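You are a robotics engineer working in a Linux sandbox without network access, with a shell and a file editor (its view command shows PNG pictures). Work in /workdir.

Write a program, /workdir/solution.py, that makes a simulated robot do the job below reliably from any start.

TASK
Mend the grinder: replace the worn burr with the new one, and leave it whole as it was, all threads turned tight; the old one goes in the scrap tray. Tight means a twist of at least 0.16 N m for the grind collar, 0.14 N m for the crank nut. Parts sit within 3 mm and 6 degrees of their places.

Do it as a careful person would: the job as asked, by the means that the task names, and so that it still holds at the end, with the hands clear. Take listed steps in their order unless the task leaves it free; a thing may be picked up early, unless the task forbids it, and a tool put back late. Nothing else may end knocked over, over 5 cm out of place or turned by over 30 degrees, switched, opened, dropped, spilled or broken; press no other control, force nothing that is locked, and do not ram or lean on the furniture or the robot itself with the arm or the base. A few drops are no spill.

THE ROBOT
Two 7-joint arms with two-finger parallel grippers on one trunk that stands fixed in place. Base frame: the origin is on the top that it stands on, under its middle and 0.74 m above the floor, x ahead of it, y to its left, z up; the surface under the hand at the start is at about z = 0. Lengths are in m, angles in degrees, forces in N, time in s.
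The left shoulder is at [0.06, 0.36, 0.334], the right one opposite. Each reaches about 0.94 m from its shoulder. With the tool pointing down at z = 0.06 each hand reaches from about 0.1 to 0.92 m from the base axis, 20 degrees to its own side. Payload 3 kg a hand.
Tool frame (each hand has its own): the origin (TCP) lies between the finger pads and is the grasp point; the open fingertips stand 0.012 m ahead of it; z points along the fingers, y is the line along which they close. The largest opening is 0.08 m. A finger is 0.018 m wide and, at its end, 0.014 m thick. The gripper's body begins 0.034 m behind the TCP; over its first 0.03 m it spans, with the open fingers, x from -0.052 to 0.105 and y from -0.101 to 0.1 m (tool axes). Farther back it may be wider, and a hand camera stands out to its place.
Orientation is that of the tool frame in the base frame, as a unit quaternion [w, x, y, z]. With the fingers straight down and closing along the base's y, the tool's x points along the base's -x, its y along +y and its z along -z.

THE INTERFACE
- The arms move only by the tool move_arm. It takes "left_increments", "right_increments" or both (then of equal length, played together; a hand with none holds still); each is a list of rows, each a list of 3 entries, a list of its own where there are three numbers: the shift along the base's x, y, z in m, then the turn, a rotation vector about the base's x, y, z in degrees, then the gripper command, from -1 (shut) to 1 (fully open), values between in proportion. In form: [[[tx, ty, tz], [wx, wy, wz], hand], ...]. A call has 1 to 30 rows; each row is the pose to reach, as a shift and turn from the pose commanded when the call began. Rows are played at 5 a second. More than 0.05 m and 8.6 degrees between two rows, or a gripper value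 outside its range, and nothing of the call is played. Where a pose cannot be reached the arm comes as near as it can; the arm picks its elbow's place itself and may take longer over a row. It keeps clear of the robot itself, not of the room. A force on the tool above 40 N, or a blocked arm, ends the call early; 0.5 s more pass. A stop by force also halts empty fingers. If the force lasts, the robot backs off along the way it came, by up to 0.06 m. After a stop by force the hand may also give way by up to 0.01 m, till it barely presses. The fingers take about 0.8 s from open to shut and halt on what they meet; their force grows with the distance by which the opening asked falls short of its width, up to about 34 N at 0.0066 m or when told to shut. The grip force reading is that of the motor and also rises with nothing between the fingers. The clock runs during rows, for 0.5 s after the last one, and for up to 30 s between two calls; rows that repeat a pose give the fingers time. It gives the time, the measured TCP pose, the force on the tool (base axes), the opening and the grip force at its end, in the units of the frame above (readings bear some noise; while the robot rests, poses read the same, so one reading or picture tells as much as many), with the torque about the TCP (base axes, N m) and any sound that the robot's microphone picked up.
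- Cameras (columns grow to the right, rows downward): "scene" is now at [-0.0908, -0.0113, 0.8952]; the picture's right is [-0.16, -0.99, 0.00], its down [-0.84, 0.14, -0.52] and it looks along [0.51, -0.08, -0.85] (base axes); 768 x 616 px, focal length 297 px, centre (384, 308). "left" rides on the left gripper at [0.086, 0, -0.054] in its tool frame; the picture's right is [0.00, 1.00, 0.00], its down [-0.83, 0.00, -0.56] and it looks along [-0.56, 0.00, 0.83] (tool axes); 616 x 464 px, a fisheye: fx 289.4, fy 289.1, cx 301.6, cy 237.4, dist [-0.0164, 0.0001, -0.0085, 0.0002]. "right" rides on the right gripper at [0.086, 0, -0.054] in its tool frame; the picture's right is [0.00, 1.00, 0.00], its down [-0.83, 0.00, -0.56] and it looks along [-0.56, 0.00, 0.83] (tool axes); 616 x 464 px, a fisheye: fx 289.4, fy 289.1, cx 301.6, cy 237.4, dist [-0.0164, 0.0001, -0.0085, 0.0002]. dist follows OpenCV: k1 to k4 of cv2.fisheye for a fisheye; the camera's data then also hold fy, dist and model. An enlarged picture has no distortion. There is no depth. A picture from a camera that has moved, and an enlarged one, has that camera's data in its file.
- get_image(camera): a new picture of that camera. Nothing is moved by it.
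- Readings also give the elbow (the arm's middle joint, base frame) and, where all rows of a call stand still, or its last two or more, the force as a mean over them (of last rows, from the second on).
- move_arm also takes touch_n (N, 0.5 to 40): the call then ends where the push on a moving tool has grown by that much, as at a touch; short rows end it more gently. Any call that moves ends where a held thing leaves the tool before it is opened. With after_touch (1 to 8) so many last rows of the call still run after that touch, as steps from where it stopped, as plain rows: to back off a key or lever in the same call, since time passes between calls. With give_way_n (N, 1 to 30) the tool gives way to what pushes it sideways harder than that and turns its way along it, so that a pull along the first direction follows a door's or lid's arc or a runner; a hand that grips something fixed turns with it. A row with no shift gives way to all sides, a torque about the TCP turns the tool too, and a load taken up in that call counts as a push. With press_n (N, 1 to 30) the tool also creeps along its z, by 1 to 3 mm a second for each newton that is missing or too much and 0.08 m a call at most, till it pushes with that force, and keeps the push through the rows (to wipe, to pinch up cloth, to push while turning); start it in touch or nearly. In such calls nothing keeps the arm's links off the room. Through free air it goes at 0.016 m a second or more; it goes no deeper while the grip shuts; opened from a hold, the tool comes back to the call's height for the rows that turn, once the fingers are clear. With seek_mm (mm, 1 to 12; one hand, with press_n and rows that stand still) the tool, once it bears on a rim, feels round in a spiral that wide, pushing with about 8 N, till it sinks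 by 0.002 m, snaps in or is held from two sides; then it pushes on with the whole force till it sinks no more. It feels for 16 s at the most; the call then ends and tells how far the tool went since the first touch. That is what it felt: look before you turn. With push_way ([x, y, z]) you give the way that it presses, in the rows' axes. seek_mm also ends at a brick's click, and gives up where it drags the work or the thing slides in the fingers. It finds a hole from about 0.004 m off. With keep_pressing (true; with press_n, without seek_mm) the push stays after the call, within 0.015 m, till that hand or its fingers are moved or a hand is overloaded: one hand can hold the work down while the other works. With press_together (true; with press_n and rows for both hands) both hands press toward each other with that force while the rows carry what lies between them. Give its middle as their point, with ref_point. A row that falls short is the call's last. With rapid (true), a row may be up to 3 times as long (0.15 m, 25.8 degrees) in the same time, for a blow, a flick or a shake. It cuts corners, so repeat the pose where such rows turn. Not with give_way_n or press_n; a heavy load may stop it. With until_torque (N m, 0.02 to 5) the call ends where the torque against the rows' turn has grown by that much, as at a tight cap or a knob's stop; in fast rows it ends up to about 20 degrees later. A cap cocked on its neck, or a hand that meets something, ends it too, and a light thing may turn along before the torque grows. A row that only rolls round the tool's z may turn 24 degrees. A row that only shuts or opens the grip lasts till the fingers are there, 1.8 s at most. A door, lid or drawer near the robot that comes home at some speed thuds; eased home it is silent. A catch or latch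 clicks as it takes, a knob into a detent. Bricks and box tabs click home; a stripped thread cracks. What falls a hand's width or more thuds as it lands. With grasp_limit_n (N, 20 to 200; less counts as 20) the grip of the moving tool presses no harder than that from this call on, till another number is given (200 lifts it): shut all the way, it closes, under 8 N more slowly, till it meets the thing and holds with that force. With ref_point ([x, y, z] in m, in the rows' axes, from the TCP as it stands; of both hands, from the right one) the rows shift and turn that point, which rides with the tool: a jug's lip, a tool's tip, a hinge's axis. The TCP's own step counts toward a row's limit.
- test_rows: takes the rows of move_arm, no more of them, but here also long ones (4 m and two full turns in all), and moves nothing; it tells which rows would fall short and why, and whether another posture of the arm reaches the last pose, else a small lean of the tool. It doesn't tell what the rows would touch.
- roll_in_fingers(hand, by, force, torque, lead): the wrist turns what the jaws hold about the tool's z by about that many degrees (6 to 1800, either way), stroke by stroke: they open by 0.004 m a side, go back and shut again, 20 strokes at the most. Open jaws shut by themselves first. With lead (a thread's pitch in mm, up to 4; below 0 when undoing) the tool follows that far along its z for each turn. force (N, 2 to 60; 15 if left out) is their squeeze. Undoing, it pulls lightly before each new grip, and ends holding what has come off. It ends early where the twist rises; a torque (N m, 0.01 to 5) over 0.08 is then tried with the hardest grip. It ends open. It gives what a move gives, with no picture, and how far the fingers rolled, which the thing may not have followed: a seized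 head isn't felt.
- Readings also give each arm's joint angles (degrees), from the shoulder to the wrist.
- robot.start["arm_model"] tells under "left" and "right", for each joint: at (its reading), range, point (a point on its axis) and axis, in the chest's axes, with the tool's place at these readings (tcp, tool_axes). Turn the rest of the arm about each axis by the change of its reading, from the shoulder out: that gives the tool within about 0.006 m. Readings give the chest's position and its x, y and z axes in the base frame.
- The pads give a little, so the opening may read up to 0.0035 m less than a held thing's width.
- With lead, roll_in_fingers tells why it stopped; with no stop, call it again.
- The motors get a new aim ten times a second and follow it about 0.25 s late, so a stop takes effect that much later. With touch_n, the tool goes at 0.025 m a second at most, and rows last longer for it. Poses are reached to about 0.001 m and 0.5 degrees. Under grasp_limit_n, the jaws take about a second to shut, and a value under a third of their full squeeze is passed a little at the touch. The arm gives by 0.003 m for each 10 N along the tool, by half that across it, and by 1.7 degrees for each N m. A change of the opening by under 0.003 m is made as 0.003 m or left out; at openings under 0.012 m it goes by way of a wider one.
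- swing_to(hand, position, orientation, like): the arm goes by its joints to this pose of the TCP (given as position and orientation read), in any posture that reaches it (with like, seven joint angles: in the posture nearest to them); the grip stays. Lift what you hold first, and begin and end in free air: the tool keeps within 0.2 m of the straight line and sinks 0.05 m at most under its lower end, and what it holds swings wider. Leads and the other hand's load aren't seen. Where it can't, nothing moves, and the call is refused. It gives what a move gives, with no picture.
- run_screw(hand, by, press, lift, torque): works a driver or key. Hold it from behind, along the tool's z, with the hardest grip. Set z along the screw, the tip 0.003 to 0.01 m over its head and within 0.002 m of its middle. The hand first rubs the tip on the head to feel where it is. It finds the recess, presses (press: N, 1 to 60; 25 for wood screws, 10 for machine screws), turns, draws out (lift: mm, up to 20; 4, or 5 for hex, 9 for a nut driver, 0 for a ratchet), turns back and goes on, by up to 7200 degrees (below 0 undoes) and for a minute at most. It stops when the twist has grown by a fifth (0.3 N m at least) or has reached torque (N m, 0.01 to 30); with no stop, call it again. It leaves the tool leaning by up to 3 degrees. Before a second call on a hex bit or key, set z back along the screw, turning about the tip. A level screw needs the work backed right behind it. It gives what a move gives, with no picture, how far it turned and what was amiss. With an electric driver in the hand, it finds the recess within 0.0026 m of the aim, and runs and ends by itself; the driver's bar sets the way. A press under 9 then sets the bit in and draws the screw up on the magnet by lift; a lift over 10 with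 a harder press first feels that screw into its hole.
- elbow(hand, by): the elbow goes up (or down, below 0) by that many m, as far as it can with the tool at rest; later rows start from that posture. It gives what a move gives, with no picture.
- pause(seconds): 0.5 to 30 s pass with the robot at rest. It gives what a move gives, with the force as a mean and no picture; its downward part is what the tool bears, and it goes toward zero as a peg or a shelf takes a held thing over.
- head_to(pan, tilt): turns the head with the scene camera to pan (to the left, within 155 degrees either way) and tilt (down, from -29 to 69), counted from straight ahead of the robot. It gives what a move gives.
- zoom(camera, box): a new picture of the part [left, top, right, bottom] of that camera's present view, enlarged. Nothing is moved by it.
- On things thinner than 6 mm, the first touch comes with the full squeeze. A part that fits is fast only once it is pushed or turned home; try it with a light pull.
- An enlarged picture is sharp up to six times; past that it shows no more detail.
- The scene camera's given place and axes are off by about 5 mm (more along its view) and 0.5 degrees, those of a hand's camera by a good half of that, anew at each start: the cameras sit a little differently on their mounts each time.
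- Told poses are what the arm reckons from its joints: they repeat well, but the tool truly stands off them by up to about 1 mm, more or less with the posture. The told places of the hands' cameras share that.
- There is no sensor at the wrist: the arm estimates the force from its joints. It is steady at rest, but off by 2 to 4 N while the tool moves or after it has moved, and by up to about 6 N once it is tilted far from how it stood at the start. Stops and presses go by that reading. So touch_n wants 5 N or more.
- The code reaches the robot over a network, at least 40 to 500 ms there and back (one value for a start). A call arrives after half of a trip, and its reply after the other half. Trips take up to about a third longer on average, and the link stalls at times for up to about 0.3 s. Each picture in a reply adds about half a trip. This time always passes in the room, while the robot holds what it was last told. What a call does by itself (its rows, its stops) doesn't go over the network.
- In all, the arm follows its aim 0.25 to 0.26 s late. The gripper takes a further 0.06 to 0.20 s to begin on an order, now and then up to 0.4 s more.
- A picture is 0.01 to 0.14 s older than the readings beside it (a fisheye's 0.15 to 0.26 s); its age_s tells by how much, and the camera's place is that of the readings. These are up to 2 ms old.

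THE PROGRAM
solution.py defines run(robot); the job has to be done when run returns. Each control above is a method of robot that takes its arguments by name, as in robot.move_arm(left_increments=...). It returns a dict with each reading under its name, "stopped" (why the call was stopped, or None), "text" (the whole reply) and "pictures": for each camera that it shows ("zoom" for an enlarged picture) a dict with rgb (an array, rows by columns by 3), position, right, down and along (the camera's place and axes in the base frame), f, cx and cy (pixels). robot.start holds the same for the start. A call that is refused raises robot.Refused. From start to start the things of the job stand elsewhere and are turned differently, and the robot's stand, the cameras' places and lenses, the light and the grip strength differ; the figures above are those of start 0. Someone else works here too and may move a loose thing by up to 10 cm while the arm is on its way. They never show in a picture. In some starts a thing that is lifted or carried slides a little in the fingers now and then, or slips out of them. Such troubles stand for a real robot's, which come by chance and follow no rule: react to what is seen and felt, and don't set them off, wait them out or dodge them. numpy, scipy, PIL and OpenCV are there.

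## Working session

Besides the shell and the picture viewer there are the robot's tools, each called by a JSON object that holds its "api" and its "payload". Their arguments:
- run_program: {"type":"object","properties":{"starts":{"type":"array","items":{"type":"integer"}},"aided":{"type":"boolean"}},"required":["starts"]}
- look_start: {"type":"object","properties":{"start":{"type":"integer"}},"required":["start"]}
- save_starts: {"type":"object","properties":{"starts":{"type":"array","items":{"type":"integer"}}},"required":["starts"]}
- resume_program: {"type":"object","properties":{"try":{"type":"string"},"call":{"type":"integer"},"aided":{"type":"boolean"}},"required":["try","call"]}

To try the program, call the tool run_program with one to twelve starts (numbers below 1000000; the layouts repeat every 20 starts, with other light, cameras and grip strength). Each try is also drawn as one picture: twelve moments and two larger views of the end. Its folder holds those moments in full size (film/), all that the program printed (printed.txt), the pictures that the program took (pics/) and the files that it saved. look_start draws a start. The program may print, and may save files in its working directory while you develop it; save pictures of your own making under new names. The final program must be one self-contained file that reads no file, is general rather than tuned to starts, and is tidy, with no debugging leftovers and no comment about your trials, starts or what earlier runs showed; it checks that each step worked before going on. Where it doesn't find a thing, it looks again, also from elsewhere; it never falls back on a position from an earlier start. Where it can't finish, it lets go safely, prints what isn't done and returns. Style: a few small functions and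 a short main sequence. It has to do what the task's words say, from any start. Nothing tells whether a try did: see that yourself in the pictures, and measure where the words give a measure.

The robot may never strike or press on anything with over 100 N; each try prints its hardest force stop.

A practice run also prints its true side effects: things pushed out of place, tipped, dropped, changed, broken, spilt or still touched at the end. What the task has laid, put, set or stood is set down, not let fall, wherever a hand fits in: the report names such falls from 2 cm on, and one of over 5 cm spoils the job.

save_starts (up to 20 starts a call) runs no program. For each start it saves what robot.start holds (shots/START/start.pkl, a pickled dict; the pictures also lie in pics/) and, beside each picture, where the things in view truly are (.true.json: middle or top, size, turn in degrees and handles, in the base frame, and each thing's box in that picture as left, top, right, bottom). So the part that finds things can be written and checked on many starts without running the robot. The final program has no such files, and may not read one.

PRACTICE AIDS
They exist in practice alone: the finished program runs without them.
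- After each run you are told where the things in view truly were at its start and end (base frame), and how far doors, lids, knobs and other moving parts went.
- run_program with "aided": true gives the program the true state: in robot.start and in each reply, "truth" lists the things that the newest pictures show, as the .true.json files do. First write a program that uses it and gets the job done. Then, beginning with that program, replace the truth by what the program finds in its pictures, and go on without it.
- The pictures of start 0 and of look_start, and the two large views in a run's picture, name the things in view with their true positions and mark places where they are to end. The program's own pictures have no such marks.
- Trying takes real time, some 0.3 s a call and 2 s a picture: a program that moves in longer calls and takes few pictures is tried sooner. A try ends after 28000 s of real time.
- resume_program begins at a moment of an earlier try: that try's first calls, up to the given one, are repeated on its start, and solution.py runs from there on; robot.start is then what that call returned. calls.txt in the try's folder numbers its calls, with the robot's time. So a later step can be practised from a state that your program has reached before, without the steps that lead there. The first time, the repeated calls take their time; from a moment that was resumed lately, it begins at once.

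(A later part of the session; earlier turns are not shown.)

```bash
cd /workdir
cut -c1-230 runs/022_start40/log.txt | grep -v " pic " | head -150
```

```text
   0.0 c0 >> survey 
   9.0 c6    read_scene  -> (0.798 Spot([376.2 -89.7   0. ] ypr[2. 0. 0.] 0.83) Spot([294.4 100.1   0. ] ypr[90.  0.  0.] 0.69) Spot([ 606.1 -361.8    0. ] ypr[-18.   0.   0.] 0.40)) [2.4s] 
  49.0 c40    calibrate [0.3711, -0.1013, 0.181] -> [0.3703, -0.0991, 0.181] [0.1s] 
  56.8 c45    find crank Spot([370.3 -99.1 168. ] ypr[0. 0. 0.] 0.00) 0.003 180 -> Spot([ 370.4 -100.5  168. ] ypr[-90.   0.   0.] 0.51) [0.6s] TRUE [[0.37, -0.138, 0.188], -90.0, 3, [0.164, 0.213]]
  56.8 c45 >> locate new burr
  56.8 c46    choose 0.08 -> [0.3489, -0.0776, 0.37, 70.0, 20.0] [0.0s] 
  63.9 c54    recognise new burr [0.2823, -0.2507, 0.0] -> Spot([ 275.6 -242.5    0. ] ypr[0. 0. 0.] 0.33) [0.0s] TRUE [[0.276, -0.24, 0.052], -50.0, 0, [0.0, 0.104]]
  63.9 c56    recognise new burr [0.2644, -0.27, 0.0] -> Spot([ 275.5 -242.8    0. ] ypr[0. 0. 0.] 0.34) [0.0s] TRUE [[0.276, -0.24, 0.052], -50.0, 0, [0.0, 0.104]]
  63.9 c57    choose 0.036 -> [0.2755, -0.2428, 0.204, 50.0, 45.0] [0.0s] 
  72.1 c63    find new burr Spot([ 275.5 -242.8    0. ] ypr[0. 0. 0.] 0.34) 0.02 30 -> Spot([ 275.8 -240.1    0. ] ypr[8.5 0.  0. ] 0.42) [0.3s] TRUE [[0.276, -0.24, 0.052], -50.0, 0, [0.0, 0.104]]
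  72.1 c63 >> remove crank nut
  72.1 c63 >> close_on crank nut [0.3703, -0.0991, 0.1965, 90.0, 0.0]
  81.5 c68      move {'touch_n': 10}  [] [ 0.3702 -0.0983  0.1963] [-0.4  1.7 -1.2] Tz -0.19 gap 0.0435
  83.1 c69 >> unscrew crank nut
 167.6 c92 >> park 
 167.6 c92    landing  -> (0.0155 0) [0.0s] 
 167.6 c93    choose 0.044 -> [0.5237, 0.0278, 0.0155, 59.9045, 0.0] [0.2s] 
 181.1 c99      move {'touch_n': 6} stopped in row 13 (right hand): the force on the tool changed by as much as [] [0.5238 0.028  0.0144] [ 1.2  0.7 -0.2] Tz -0.17 gap 0.0235
 183.5 c101 >> remove crank
 183.5 c101 >> close_on crank [0.3703, -0.0991, 0.1845, 90.0, 45.0]
 192.4 c106      move {'touch_n': 10}  [] [ 0.3703 -0.0999  0.1843] [1.8 2.4 0.7] Tz -0.08 gap 0.0443
 196.2 c109 >> park 
 196.2 c109    landing  -> (0.0165 45) [0.0s] 
 196.2 c110    choose 0.0435 -> [0.4852, 0.1056, 0.0165, 67.595, 45.0] [0.4s] 
 207.4 c116      move {'touch_n': 6} stopped in row 13 (right hand): the force on the tool changed by as much as [] [0.4847 0.1051 0.0157] [ 0.3  2.8 -0.5] Tz 0.0 gap 0.0232
 210.2 c118 >> remove hopper cover
 210.2 c118 >> close_on hopper cover [0.3703, -0.0991, 0.1685, 90.0, 45.0]
 219.3 c123      move {'touch_n': 10}  [] [ 0.3705 -0.0989  0.1679] [1.1 1.3 0.3] Tz 0.0 gap 0.0772
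 223.3 c126 >> park 
 223.3 c126    landing  -> (0.0235 45) [0.0s] 
 223.3 c127    choose 0.077 -> [0.6007, -0.05, 0.0235, 89.8251, 45.0] [0.2s] 
 234.0 c133      move {'touch_n': 6} stopped in row 13 (right hand): the force on the tool changed by as much as [] [ 0.601  -0.0503  0.0228] [ 0.6  0.7 -0.4] Tz -0.1 gap 0.0559
 236.6 c135 >> remove hopper
 236.6 c135 >> close_on hopper [0.3703, -0.0991, 0.141, 90.0, 45.0]
 246.6 c140      move {'touch_n': 10}  [] [ 0.37   -0.0992  0.1407] [ 1.6  1.3 -1.3] Tz -0.11 gap 0.077
 250.0 c142      move {}  ['heard: pop'] [ 0.3701 -0.0995  0.1497] [ 2.4  2.  -3.4] Tz -0.09 gap 0.0578
 251.3 c143 >> park 
 251.3 c143    landing  -> (0.031 45) [0.0s] 
 251.3 c144    choose 0.078 -> [0.3504, -0.3806, 0.031, 55.9507, 45.0] [0.3s] 
 254.6 c145 !! park  the arm fell short [ 0.3499 -0.3809  0.2355] [55.9203 44.8065]
 254.6 c145 !! remove hopper the arm fell short [ 0.3499 -0.3809  0.2355] [55.9203 44.8065]
 254.6 c145 >> free_hand 
 258.4 c147 >> park 
 258.4 c147    landing  -> (0.031 45) [0.0s] 
 258.4 c148    choose 0.078 -> [0.3504, -0.3806, 0.031, 55.9507, 45.0] [0.3s] 
 268.5 c154      move {'touch_n': 6} stopped in row 12 (right hand): the force on the tool changed by as much as [] [ 0.3502 -0.3814  0.0306] [1.1 0.4 0.2] Tz -0.04 gap 0.0578
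 270.9 c156 >> remove hopper
 270.9 c156 >> locate hopper
 270.9 c157    choose 0.078 -> [0.3504, -0.3806, 0.087, 40.0, 45.0] [0.0s] 
 275.6 c163    find hopper Spot([ 350.4 -380.6   -0. ] ypr[-124.    0.  118.] 0.00) 0.02 15 -> Spot([ 350.1 -381.3   -0. ] ypr[-124.    0.  118.] 0.82) [0.0s] TRUE [[0.35, -0.381, 0.021], -124.0, 0, [0.0, 0.042]]
 275.6 c164    choose 0.078 -> [0.3501, -0.3813, 0.031, 50.0, 45.0] [0.0s] 
 275.6 c164 >> close_on hopper [0.3501, -0.3813, 0.031, 50.0, 45.0]
 283.7 c169      move {'touch_n': 10}  [] [ 0.3502 -0.3813  0.0312] [0.  0.4 0.8] Tz 0.07 gap 0.0778
 287.0 c171 >> park 
 287.0 c171    landing  -> (0.031 45) [0.0s] 
 287.0 c172    choose 0.078 -> [0.3504, -0.3806, 0.031, 55.9507, 45.0] [0.3s] 
 295.2 c177      move {'touch_n': 6} stopped in row 12 (right hand): the force on the tool changed by as much as [] [ 0.3505 -0.3805  0.0313] [ 1.  -0.2 -1.9] Tz -0.05 gap 0.0575
 297.9 c179 >> remove grind collar
 297.9 c179 >> close_on grind collar [0.3703, -0.0991, 0.114, 90.0, 45.0]
 311.5 c184      move {'touch_n': 10}  [] [ 0.3703 -0.0985  0.1141] [ 2.8  1.5 -0.2] Tz -0.08 gap 0.0783
 313.5 c185 >> unscrew grind collar
 416.6 c208 >> park 
 416.6 c208    landing  -> (0.03 45) [0.0s] 
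 416.6 c209    choose 0.078 -> [0.1385, -0.1083, 0.03, 32.6724, 45.0] [0.2s] 
 428.8 c215      move {'touch_n': 6} stopped in row 12 (right hand): the force on the tool changed by as much as [] [ 0.1383 -0.1082  0.0299] [-0.8  1.   0.8] Tz 0.0 gap 0.0575
 431.4 c217 >> remove grinding ring
 431.4 c217 >> close_on grinding ring [0.3703, -0.0991, 0.111, 90.0, 45.0]
 442.9 c222      move {'touch_n': 10}  [] [ 0.3703 -0.0995  0.1106] [ 0.3  1.6 -0.9] Tz -0.02 gap 0.0624
 448.0 c225 >> park 
 448.0 c225    landing  -> (0.035 45) [0.0s] 
 448.0 c226    choose 0.062 -> [0.4274, 0.1833, 0.035, -4.0669, 45.0] [0.2s] 
 459.8 c232      move {'touch_n': 6} stopped in row 12 (right hand): the force on the tool changed by as much as [] [0.4279 0.1834 0.035 ] [0.9 3.2 0.5] Tz 0.26 gap 0.0405
 462.3 c234 >> scrap worn burr
 462.3 c234 >> close_on worn burr [0.3703, -0.0991, 0.164, 90.0, 45.0]
 472.5 c239      move {'touch_n': 10}  [] [ 0.3702 -0.0985  0.164 ] [ 0.6  0.7 -0.1] Tz 0.06 gap 0.0365
 476.8 c242 >> locate_tray 
 476.8 c243    choose 0 -> [0.2885, 0.0907, 0.22, 60.0, 45.0] [0.0s] 
 482.5 c249    choose 0.036 -> [0.2873, 0.0889, 0.092, 60.0, 45.0] [0.1s] 
 491.0 c254      move {'touch_n': 6} stopped in row 13 (right hand): the force on the tool changed by as much as [] [0.2869 0.0887 0.0921] [ 0.2  1.8 -2.1] Tz 0.16 gap 0.0157
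 493.6 c256 >> locate worn burr
 493.6 c257    choose 0.036 -> [0.2873, 0.0889, 0.153, 60.0, 45.0] [0.0s] 
 497.2 c262    find worn burr Spot([287.3  88.9   4. ] ypr[-120.     0.    41.6] 0.00) 0.02 30 -> Spot([286.6  88.4   4. ] ypr[-121.5    0.    40.1] 0.51) [0.3s] TRUE [[0.287, 0.088, 0.056], -120.0, 0, [0.004, 0.108]]
 497.2 c262 >> mount new burr
 497.2 c262 >> locate new burr
 497.2 c263    choose 0.036 -> [0.2758, -0.2401, 0.149, 50.0, 45.0] [0.0s] 
 505.6 c270    find new burr Spot([ 275.8 -240.1    0. ] ypr[8.5 0.  0. ] 0.42) 0.02 30 -> Spot([ 275.8 -239.6    0. ] ypr[10.5  0.   0. ] 0.40) [0.3s] TRUE [[0.276, -0.24, 0.052], -50.0, 0, [0.0, 0.104]]
 505.6 c271    choose 0.036 -> [0.2758, -0.2396, 0.088, 20.0, 45.0] [0.0s] 
 505.6 c271 >> close_on new burr [0.2758, -0.2396, 0.088, 20.0, 45.0]
 514.3 c276      move {'touch_n': 10}  [] [ 0.2763 -0.2399  0.0879] [-0.4  2.5  1.8] Tz 0.13 gap 0.0356
 523.7 c282 >> insert new burr
 530.2 c283      move {'touch_n': 6} stopped in row 4 (right hand): the force on the tool changed by as much as  [] [ 0.3701 -0.0993  0.1638] [-0.4  0.1  1.9] Tz 0.14 gap 0.0146
 532.8 c285 >> align new burr
 537.2 c291    find new burr Spot([370.3 -99.1  76. ] ypr[-90.   0.   0.] 0.00) 0.003 30 -> Spot([369.9 -99.5  76. ] ypr[-88.5   0.    0. ] 0.49) [0.1s] TRUE [[0.37, -0.1, 0.128], 31.0, 0, [0.076, 0.18]]
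 537.2 c291 >> mount grinding ring
 537.2 c291 >> locate grinding ring
 537.2 c292    choose 0.062 -> [0.4274, 0.1833, 0.075, -10.0, 45.0] [0.0s] 
 545.8 c298    find grinding ring Spot([427.4 183.3  -0. ] ypr[175.9   0.   88. ] 0.00) 0.02 15 -> Spot([427.4 183.9  -0. ] ypr[175.9   0.   88. ] 0.90) [0.0s] TRUE [[0.428, 0.183, 0.015], 176.0, 0, [0.0, 0.03]]
 545.8 c299    choose 0.062 -> [0.4274, 0.1839, 0.035, -10.0, 45.0] [0.0s] 
 545.8 c299 >> close_on grinding ring [0.4274, 0.1839, 0.035, -10.0, 45.0]
 552.8 c303      move {'touch_n': 10}  [] [0.4273 0.1836 0.0352] [-0.9  3.7  1.1] Tz 0.3 gap 0.0616
 562.9 c309 >> insert grinding ring
 568.6 c310      move {'touch_n': 6} stopped in row 4 (right hand): the force on the tool changed by as much as  [] [ 0.3705 -0.0995  0.1268] [ 0.8 -0.3  0.4] Tz 0.03 gap 0.0408
 571.8 c313      move {'touch_n': 6} stopped in row 1 (right hand): the force on the tool changed by as much as  [] [ 0.3702 -0.1     0.1264] [0.5 0.8 0.7] Tz 0.0 gap 0.0408
 575.9 c314      move {'press_n': 8, 'seek_mm': 4, 'push_way': [0, 0, -1]} stopped in row 4 (right hand): it sank and bears again, or is held from two ['the right tool went since the first touch: [0.0002, 0.0007, -0.0157]'] [ 0.37
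 577.0 c315      move {'touch_n': 6} stopped in row 1 (right hand): the force on the tool changed by as much as  [] [ 0.3703 -0.0993  0.1106] [1.3 0.3 1.1] Tz 0.06 gap 0.0408
 580.2 c317 >> mount grind collar
 580.2 c317 >> locate grind collar
 580.2 c318    choose 0.078 -> [0.1385, -0.1083, 0.079, 40.0, 45.0] [0.0s] 
 586.5 c324    find grind collar Spot([ 138.5 -108.3    0. ] ypr[-147.3    0.    41.9] 0.00) 0.02 15 -> Spot([ 137.  -108.8    0. ] ypr[-147.3    0.    41.9] 0.74) [0.0s] TRUE [[0.138, -0.109, 0.017], -124.0, 0, [0.0, 0.034]]
 586.5 c325    choose 0.078 -> [0.137, -0.1088, 0.03, 40.0, 45.0] [0.0s] 
 586.5 c325 >> close_on grind collar [0.137, -0.1088, 0.03, 40.0, 45.0]
 592.5 c328      move {'touch_n': 10}  [] [ 0.139  -0.1086  0.0298] [-0.3  1.1 -0.6] Tz 0.11 gap 0.0778
 603.2 c334 >> insert grind collar
 609.1 c335      move {'touch_n': 6} stopped in row 4 (right hand): the force on the tool changed by as much as  [] [ 0.3696 -0.099   0.1198] [2.6 0.6 0.2] Tz -0.23 gap 0.057
 609.1 c335 >> tighten grind collar
 613.2 c336      move {'until_torque': 0.6}  [] [ 0.3707 -0.0991  0.1192] [-1.9  0.3  2.5] Tz 0.07 gap 0.057
 622.7 c338      move {'until_torque': 0.6}  [] [ 0.3699 -0.0993  0.1176] [-2.  -0.1 -2.3] Tz 0.27 gap 0.057
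 632.3 c340      move {'until_torque': 0.6}  [] [ 0.3698 -0.0995  0.1175] [-1.8 -1.4 -0.3] Tz 0.24 gap 0.057
 642.5 c342      move {'until_torque': 0.6}  [] [ 0.3698 -0.0996  0.1166] [-1.4 -0.8 -0.6] Tz 0.21 gap 0.0572
 652.0 c344      move {'until_torque': 0.6}  [] [ 0.3703 -0.0992  0.1165] [-2.6 -2.4 -1. ] Tz 0.14 gap 0.0572
 661.7 c346      move {'until_torque': 0.6}  [] [ 0.3699 -0.0995  0.115 ] [ 1.3 -2.7 -1.6] Tz 0.18 gap 0.0575
 671.8 c348      move {'until_torque': 0.6}  [] [ 0.37   -0.0994  0.1149] [-3.6  0.1  0.8] Tz 0.49 gap 0.0575
 681.0 c350      move {'until_torque': 0.6}  [] [ 0.3704 -0.0992  0.1139] [-0.7 -1.7 -1.9] Tz 0.01 gap 0.0572
 690.0 c352      move {'until_torque': 0.6}  [] [ 0.3698 -0.0993  0.1137] [-0.4 -2.4 -0.8] Tz 0.0 gap 0.0575
 697.4 c354      move {'until_torque': 0.6} stopped in row 8 (right hand): the torque grew by the amount asked; the com [] [ 0.3698 -0.0976  0.1148] [ 3.6  1.9 -2.7] Tz -0.38 gap 0.0572
 700.8 c356    twist grind collar -> 0.74 [0.0s] 
 705.9 c359 >> mount hopper
 705.9 c359 >> locate hopper
 705.9 c360    choose 0.078 -> [0.3504, -0.3806, 0.087, 40.0, 45.0] [0.0s] 
 714.6 c366    find hopper Spot([ 350.4 -380.6   -0. ] ypr[-118.1    0.  -152.6] 0.00) 0.02 15 -> Spot([ 350.4 -380.6   -0. ] ypr[-118.1    0.  -152.6] 0.89) [0.0s] TRUE [[0.35, -0.381, 0.021], -118.0, 0, [0.0, 0.042]]
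 714.6 c367    choose 0.078 -> [0.3504, -0.3806, 0.031, 50.0, 45.0] [0.0s] 
 714.6 c367 >> close_on hopper [0.3504, -0.3806, 0.031, 50.0, 45.0]
 722.7 c372      move {'touch_n': 10}  [] [ 0.3503 -0.3805  0.0304] [-0.1  1.5 -1.6] Tz 0.38 gap 0.0783
 732.1 c378 >> insert hopper
 737.1 c379      move {'touch_n': 6} stopped in row 3 (right hand): the force on the tool changed by as much as  [] [ 0.3699 -0.0992  0.1418] [-0.4 -0.2 -0.1] Tz 0.17 gap 0.057
 743.8 c385      move {}  ['heard: snap'] [ 0.3701 -0.0995  0.1406] [-6.1 -6.3 26. ] Tz 0.22 gap 0.057
 747.4 c388 >> mount hopper cover
 747.4 c388 >> locate hopper cover
 747.4 c389    choose 0.077 -> [0.6007, -0.05, 0.063, 80.0, 45.0] [0.0s] 
 753.7 c395    find hopper cover Spot([600.7 -50.   -0. ] ypr[-90.2   0.  -45.1] 0.00) 0.02 15 -> Spot([600.9 -50.7  -0. ] ypr[-90.2   0.  -45.1] 0.97) [0.0s] TRUE [[0.601, -0.051, 0.01], -90.0, 0, [0.0, 0.019]]
 753.7 c396    choose 0.077 -> [0.6009, -0.0507, 0.0235, 80.0, 45.0] [0.0s] 
 753.7 c396 >> close_on hopper cover [0.6009, -0.0507, 0.0235, 80.0, 45.0]
 760.7 c400      move {'touch_n': 10}  [] [ 0.6004 -0.0495  0.0239] [0.2 0.6 0.5] Tz 0.17 gap 0.078
 769.1 c406 >> insert hopper cover
 772.7 c407      move {'touch_n': 6} stopped in row 2 (right hand): the force on the tool changed by as much as  [] [ 0.3699 -0.0991  0.1688] [1.3 0.5 0.6] Tz 0.05 gap 0.057
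 775.4 c409 >> mount crank
 775.4 c409 >> locate crank
 775.4 c410    choose 0.0435 -> [0.4852, 0.1056, 0.091, 70.0, 25.0] [0.0s] 
 781.4 c416    find crank Spot([485.2 105.6   0. ] ypr[-112.4    0.   178.9] 0.00) 0.02 15 -> Spot([485. 104.   0.] ypr[-112.9    0.   178.4] 0.57) [0.3s] TRUE [[0.471, 0.069, 0.021], -113.0, 2, [-0.003, 0.045]]
 781.4 c417    choose 0.0435 -> [0.485, 0.104, 0.0165, 67.095, 45.0] [0.0s] 
```

View /workdir/runs/022_start40/film.png

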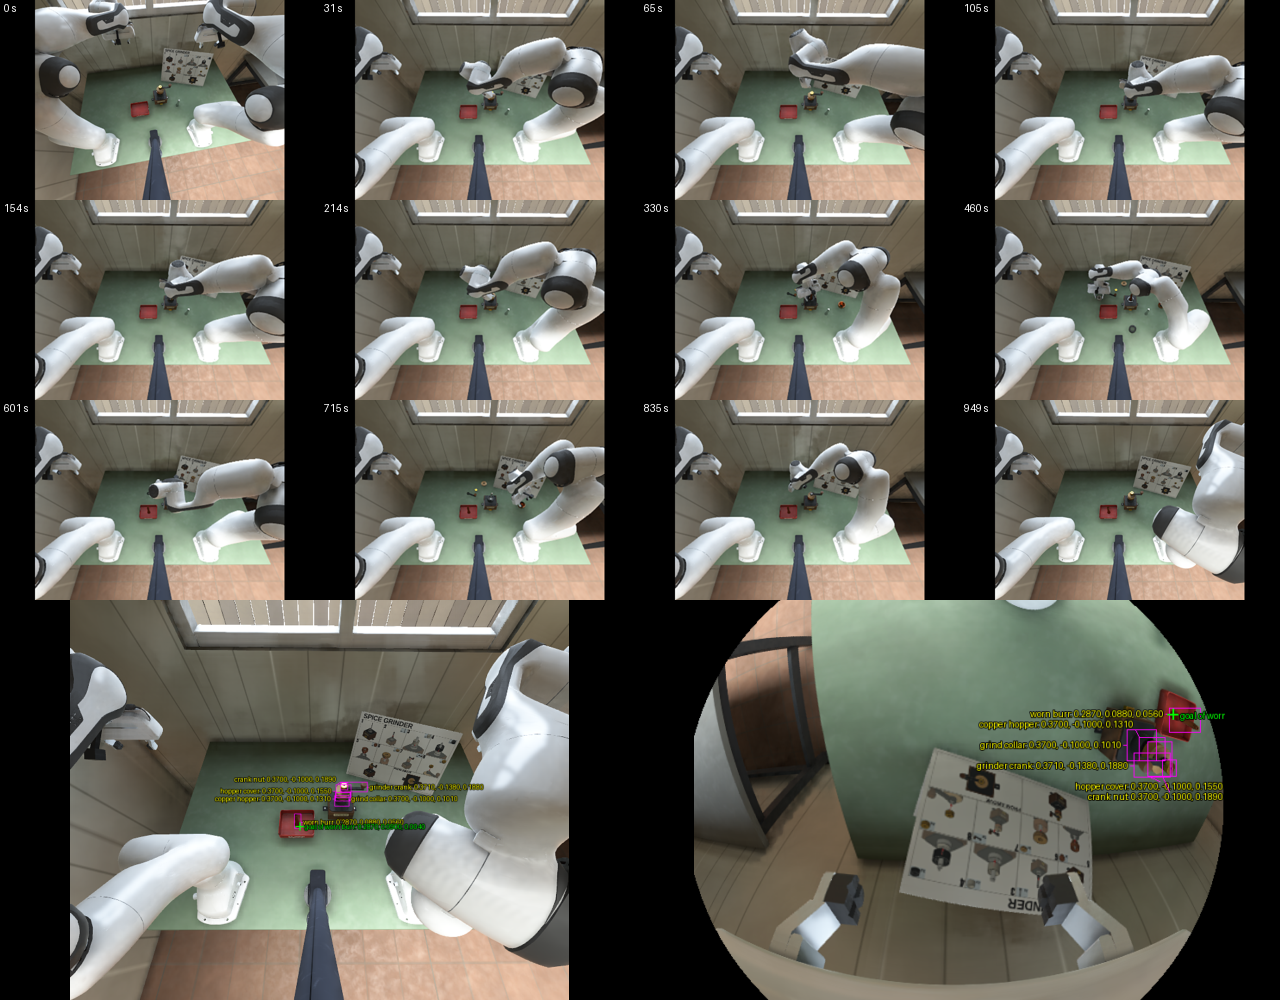

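```bash
cd /workdir; for s in 40 41 42 43; do echo == $s; grep -E "!!|twist|align|find (new|crank )|recognise|test|seek|read_scene|calibrate|END|snap|pop" runs/022_start$s/log.txt | sed 's/stopped in row//; s/(right hand)//; s/Spot(\[[^)]*0\.00) //' | cut -c1-200; done
```

```text
== 40
   9.0 c6    read_scene  -> (0.798 Spot([376.2 -89.7   0. ] ypr[2. 0. 0.] 0.83) Spot([294.4 100.1   0. ] ypr[90.  0.  0.] 0.69) Spot([ 606.1 -361.8    0. ] ypr[-18.   0.   0.] 0.40)) [2.4s] 
  49.0 c40    calibrate [0.3711, -0.1013, 0.181] -> [0.3703, -0.0991, 0.181] [0.1s] 
  56.8 c45    find crank 0.003 180 -> Spot([ 370.4 -100.5  168. ] ypr[-90.   0.   0.] 0.51) [0.6s] TRUE [[0.37, -0.138, 0.188], -90.0, 3, [0.164, 0.213]]
  63.9 c54    recognise new burr [0.2823, -0.2507, 0.0] -> Spot([ 275.6 -242.5    0. ] ypr[0. 0. 0.] 0.33) [0.0s] TRUE [[0.276, -0.24, 0.052], -50.0, 0, [0.0, 0.104]]
  63.9 c56    recognise new burr [0.2644, -0.27, 0.0] -> Spot([ 275.5 -242.8    0. ] ypr[0. 0. 0.] 0.34) [0.0s] TRUE [[0.276, -0.24, 0.052], -50.0, 0, [0.0, 0.104]]
  72.1 c63    find new burr Spot([ 275.5 -242.8    0. ] ypr[0. 0. 0.] 0.34) 0.02 30 -> Spot([ 275.8 -240.1    0. ] ypr[8.5 0.  0. ] 0.42) [0.3s] TRUE [[0.276, -0.24, 0.052], -50.0, 0, [0.0, 0.104]]
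 250.0 c142      move {}  ['heard: pop'] [ 0.3701 -0.0995  0.1497] [ 2.4  2.  -3.4] Tz -0.09 gap 0.0578
 254.6 c145 !! park  the arm fell short [ 0.3499 -0.3809  0.2355] [55.9203 44.8065]
 254.6 c145 !! remove hopper the arm fell short [ 0.3499 -0.3809  0.2355] [55.9203 44.8065]
 505.6 c270    find new burr Spot([ 275.8 -240.1    0. ] ypr[8.5 0.  0. ] 0.42) 0.02 30 -> Spot([ 275.8 -239.6    0. ] ypr[10.5  0.   0. ] 0.40) [0.3s] TRUE [[0.276, -0.24, 0.052], -50.0, 0, [0.0, 0.1
 532.8 c285 >> align new burr
 537.2 c291    find new burr 0.003 30 -> Spot([369.9 -99.5  76. ] ypr[-88.5   0.    0. ] 0.49) [0.1s] TRUE [[0.37, -0.1, 0.128], 31.0, 0, [0.076, 0.18]]
 575.9 c314      move {'press_n': 8, 'seek_mm': 4, 'push_way': [0, 0, -1]}  4 : it sank and bears again, or is held from two ['the right tool went since the first touch: [0.0002, 0.0007, -0.0157]'] [ 
 700.8 c356    twist grind collar -> 0.74 [0.0s] 
 743.8 c385      move {}  ['heard: snap'] [ 0.3701 -0.0995  0.1406] [-6.1 -6.3 26. ] Tz 0.22 gap 0.057
 781.4 c416    find crank 0.02 15 -> Spot([485. 104.   0.] ypr[-112.9    0.   178.4] 0.57) [0.3s] TRUE [[0.471, 0.069, 0.021], -113.0, 2, [-0.003, 0.045]]
 808.7 c433      move {'press_n': 8, 'seek_mm': 4, 'push_way': [0, 0, -1]}  4 : it sank and bears again, or is held from two ['the right tool went since the first touch: [-0.0004, -0.0021, -0.0118]'] 
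 812.3 c436 >> align crank
 816.5 c442    find crank 0.003 30 -> Spot([370.1 -99.8 168. ] ypr[-89.5   0.    0. ] 0.61) [0.3s] TRUE [[0.371, -0.138, 0.188], -90.0, 5, [0.162, 0.214]]
 823.8 c449    find crank nut 0.02 15 -> Spot([523.3  29.    0. ] ypr[-120.1    0.   120. ] 0.56) [0.1s] TRUE [[0.524, 0.028, 0.008], -119.0, 0, [0.0, 0.016]]
 924.9 c483    twist crank nut -> 0.23 [0.0s] 
 934.3 c487    twist crank nut -> 0.32 [0.0s] 
 948.6 c494 END {'name': 'mill scrap', 'top': [0.287, 0.09, 0.004], 'size': [0.144, 0.114], 'yaw': -90.0} Spot([287.3  88.9   0. ] ypr[90.  0.  0.] 0.58)
== 41
   9.9 c6    read_scene  -> (0.782 Spot([3.645e+02 2.000e-01 0.000e+00] ypr[0. 0. 0.] 0.84) Spot([433.4 253.2   0. ] ypr[118.   0.   0.] 0.70) Spot([ 607.  -257.5    0. ] ypr[0. 0. 0.] 0.45)) [2.4s] 
  45.7 c40    calibrate [0.3709, -0.0008, 0.181] -> [0.3702, 0.0003, 0.181] [0.1s] 
  52.5 c45    find crank 0.003 180 -> Spot([370.3  -0.5 168. ] ypr[-90.   0.   0.] 0.48) [0.7s] TRUE [[0.37, -0.038, 0.188], -90.0, 3, [0.164, 0.213]]
  58.5 c54    recognise new burr [0.2254, -0.2549, 0.0] -> Spot([ 222.5 -243.2    0. ] ypr[0. 0. 0.] 0.45) [0.0s] TRUE [[0.223, -0.244, 0.052], 174.0, 0, [0.0, 0.104]]
  58.5 c56    recognise new burr [0.1962, -0.2851, 0.0] -> Spot([ 222.8 -242.6    0. ] ypr[0. 0. 0.] 0.38) [0.0s] TRUE [[0.223, -0.244, 0.052], 174.0, 0, [0.0, 0.104]]
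  65.3 c63    find new burr Spot([ 222.5 -243.2    0. ] ypr[0. 0. 0.] 0.45) 0.02 30 -> Spot([ 223.  -244.2    0. ] ypr[-6.  0.  0.] 0.42) [0.3s] TRUE [[0.223, -0.244, 0.052], 174.0, 0, [0.0, 0.104]]
 234.2 c144      move {}  ['heard: pop'] [ 0.3699 -0.0002  0.1501] [-1.  -0.2 -3.1] Tz 0.08 gap 0.0578
 447.8 c247    find new burr Spot([ 223.  -244.2    0. ] ypr[-6.  0.  0.] 0.42) 0.02 30 -> Spot([ 223.1 -244.1    0. ] ypr[-7.  0.  0.] 0.40) [0.3s] TRUE [[0.223, -0.244, 0.052], 174.0, 0, [0.0, 0.104
 470.9 c261 >> align new burr
 474.7 c267    find new burr 0.003 30 -> Spot([ 3.705e+02 -2.000e-01  7.600e+01] ypr[-88.   0.   0.] 0.54) [0.1s] TRUE [[0.37, 0.0, 0.128], -149.0, 0, [0.076, 0.18]]
 622.7 c329    twist grind collar -> 0.81 [0.0s] 
 660.0 c358      move {}  ['heard: snap'] [0.3702 0.0005 0.1414] [-4.5 -6.6 24.2] Tz 0.31 gap 0.0578
 694.3 c389    find crank 0.02 15 -> Spot([234.  182.5  -0. ] ypr[-147.8    0.   106.1] 0.75) [0.3s] TRUE [[0.202, 0.162, 0.021], -147.0, 2, [-0.003, 0.045]]
 714.3 c404 >> align crank
 717.2 c409    find crank 0.003 30 -> Spot([370.4  -0.6 168. ] ypr[-90.   0.   0.] 0.63) [0.2s] TRUE [[0.37, -0.039, 0.188], -90.0, 5, [0.162, 0.213]]
 725.8 c416    find crank nut 0.02 15 -> Spot([ 369.5 -186.5    0. ] ypr[-110.7    0.   124.7] 0.54) [0.1s] TRUE [[0.369, -0.186, 0.008], -84.0, 0, [0.0, 0.016]]
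 828.0 c452    twist crank nut -> 0.24 [0.0s] 
 835.6 c456    twist crank nut -> 0.45 [0.0s] 
 848.6 c463 END {'name': 'mill scrap', 'top': [0.441, 0.25, 0.004], 'size': [0.144, 0.114], 'yaw': -62.0} Spot([441.7 250.9   0. ] ypr[118.   0.   0.] 0.61)
== 42
   9.3 c6    read_scene  -> (0.79 Spot([369.7  13.2   0. ] ypr[0. 0. 0.] 0.77) Spot([526.4 265.1   0. ] ypr[102.   0.   0.] 0.63) Spot([ 649.1 -266.5    0. ] ypr[-4.  0.  0.] 0.42)) [2.4s] 
  45.6 c40    calibrate [0.3691, -0.0021, 0.181] -> [0.3703, -0.0003, 0.181] [0.1s] 
  52.5 c45    find crank 0.003 180 -> Spot([369.5  -0.4 168. ] ypr[-89.5   0.    0. ] 0.53) [0.6s] TRUE [[0.37, -0.038, 0.188], -90.0, 3, [0.164, 0.213]]
  58.5 c54    recognise new burr [0.4128, -0.1305, 0.0] -> Spot([ 388.4 -120.5    0. ] ypr[0. 0. 0.] 0.32) [0.0s] TRUE [[0.392, -0.12, 0.052], 82.0, 0, [0.0, 0.104]]
  66.8 c61    find new burr Spot([ 388.4 -120.5    0. ] ypr[0. 0. 0.] 0.32) 0.02 30 -> Spot([ 391.7 -120.5    0. ] ypr[22.  0.  0.] 0.49) [0.3s] TRUE [[0.392, -0.12, 0.052], 82.0, 0, [0.0, 0.104]]
 238.1 c141      move {}  ['heard: pop'] [ 0.3701 -0.001   0.1502] [0.6 0.1 3. ] Tz 0.08 gap 0.058
 408.8 c190 !! park  the arm fell short [0.1389 0.1257 0.2345] [20.5477 44.9849]
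 408.8 c190 !! remove grind collar the arm fell short [0.1389 0.1257 0.2345] [20.5477 44.9849]
 522.8 c275    find new burr Spot([ 391.7 -120.5    0. ] ypr[22.  0.  0.] 0.49) 0.02 30 -> Spot([ 391.8 -120.4    0. ] ypr[22.5  0.   0. ] 0.47) [0.3s] TRUE [[0.392, -0.12, 0.052], 82.0, 0, [0.0, 0.10
 549.8 c290 >> align new burr
 553.7 c296    find new burr 0.003 30 -> Spot([ 3.702e+02 -2.000e-01  7.600e+01] ypr[-91.   0.   0.] 0.51) [0.1s] TRUE [[0.37, 0.0, 0.128], -150.0, 0, [0.076, 0.18]]
 709.5 c358    twist grind collar -> 0.69 [0.0s] 
 745.0 c385      move {}  ['heard: snap'] [0.3701 0.0001 0.1405] [-1.8 -5.2 24.3] Tz 0.28 gap 0.0574
 780.4 c416    find crank 0.02 15 -> Spot([312.3 163.   -0. ] ypr[-116.2    0.    58.2] 0.76) [0.3s] TRUE [[0.295, 0.129, 0.021], -116.0, 2, [-0.003, 0.045]]
 801.5 c431 >> align crank
 805.2 c437    find crank 0.003 30 -> Spot([370.5  -0.7 168. ] ypr[-89.5   0.    0. ] 0.56) [0.2s] TRUE [[0.371, -0.039, 0.188], -90.0, 5, [0.162, 0.213]]
 811.1 c444    find crank nut 0.02 15 -> Spot([543.2  66.9   0. ] ypr[-118.    0.  -18.] 0.69) [0.1s] TRUE [[0.543, 0.067, 0.008], -97.0, 0, [0.0, 0.016]]
 910.0 c478    twist crank nut -> 0.33 [0.0s] 
 921.9 c485 END {'name': 'mill scrap', 'top': [0.527, 0.251, 0.004], 'size': [0.144, 0.114], 'yaw': -78.0} Spot([527.5 253.    0. ] ypr[103.   0.   0.] 0.52)
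== 43
   7.9 c6    read_scene  -> (0.746 Spot([ 327.3 -108.9    0. ] ypr[2. 0. 0.] 0.82) Spot([409.2 130.    0. ] ypr[88.  0.  0.] 0.61) Spot([ 519.6 -462.6    0. ] ypr[-12.   0.   0.] 0.33)) [2.4s] 
  42.2 c40    calibrate [0.322, -0.1016, 0.181] -> [0.32, -0.0996, 0.181] [0.2s] 
  49.0 c45    find crank 0.003 180 -> Spot([ 320.1 -100.   168. ] ypr[-90.   0.   0.] 0.52) [0.7s] TRUE [[0.32, -0.138, 0.188], -90.0, 3, [0.164, 0.213]]
  55.2 c54    recognise new burr [0.3014, -0.2735, 0.0] -> Spot([ 292.8 -277.7    0. ] ypr[0. 0. 0.] 0.40) [0.0s] TRUE [[0.293, -0.278, 0.052], 117.0, 0, [0.0, 0.104]]
  55.2 c56    recognise new burr [0.2986, -0.3129, 0.0] -> Spot([ 292.7 -275.     0. ] ypr[0. 0. 0.] 0.37) [0.0s] TRUE [[0.293, -0.278, 0.052], 117.0, 0, [0.0, 0.104]]
  61.4 c63    find new burr Spot([ 292.8 -277.7    0. ] ypr[0. 0. 0.] 0.40) 0.02 30 -> Spot([ 292.7 -277.7    0. ] ypr[-2.5  0.   0. ] 0.45) [0.3s] TRUE [[0.293, -0.278, 0.052], 117.0, 0, [0.0, 0.104]
 227.5 c142      move {}  ['heard: pop'] [ 0.3199 -0.0996  0.1501] [-2.2  0.3  2.6] Tz 0.26 gap 0.0578
 437.5 c244    find new burr Spot([ 292.7 -277.7    0. ] ypr[-2.5  0.   0. ] 0.45) 0.02 30 -> Spot([ 292.7 -277.5    0. ] ypr[-3.5  0.   0. ] 0.44) [0.3s] TRUE [[0.293, -0.278, 0.052], 117.0, 0, [0.0,
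 459.7 c258 >> align new burr
 463.7 c264    find new burr 0.003 30 -> Spot([ 320.  -100.1   76. ] ypr[-90.   0.   0.] 0.47) [0.1s] TRUE [[0.32, -0.1, 0.128], 149.0, 0, [0.076, 0.18]]
 609.4 c324    twist grind collar -> 0.79 [0.0s] 
 626.1 c343    recognise hopper [0.2562, 0.2737, 0.0] -> Spot([247.1 265.    0. ] ypr[0. 0. 0.] 0.92) [0.0s] TRUE [[0.248, 0.266, 0.021], -165.0, 0, [0.0, 0.042]]
 626.1 c345    recognise hopper [-0.1114, -0.0697, 0.0] -> Spot([-129.1  -38.2    0. ] ypr[0. 0. 0.] 0.24) [0.0s] TRUE [[0.248, 0.266, 0.021], -165.0, 0, [0.0, 0.042]]
 656.0 c368      move {}  ['heard: snap'] [ 0.32   -0.1005  0.1407] [-4.6 -7.4 21.4] Tz 0.2 gap 0.0575
 690.2 c399    find crank 0.02 15 -> Spot([581.8 -50.9   0. ] ypr[-89.3   0.   63.8] 0.68) [0.2s] TRUE [[0.582, -0.089, 0.021], -89.0, 2, [-0.003, 0.045]]
 712.3 c417 >> align crank
 715.1 c422    find crank 0.003 30 -> Spot([ 319.9 -100.5  168. ] ypr[-90.5   0.    0. ] 0.59) [0.2s] TRUE [[0.32, -0.139, 0.188], -90.0, 5, [0.162, 0.214]]
 720.8 c429    find crank nut 0.02 15 -> Spot([504.3 -88.5   0. ] ypr[-128.6    0.   115.7] 0.61) [0.1s] TRUE [[0.504, -0.089, 0.008], -122.0, 0, [0.0, 0.016]]
 817.9 c463    twist crank nut -> 0.29 [0.0s] 
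 828.1 c470 END {'name': 'mill scrap', 'top': [0.402, 0.139, 0.004], 'size': [0.144, 0.114], 'yaw': -93.0} Spot([403.8 138.9   0. ] ypr[86.  0.  0.] 0.53)
```

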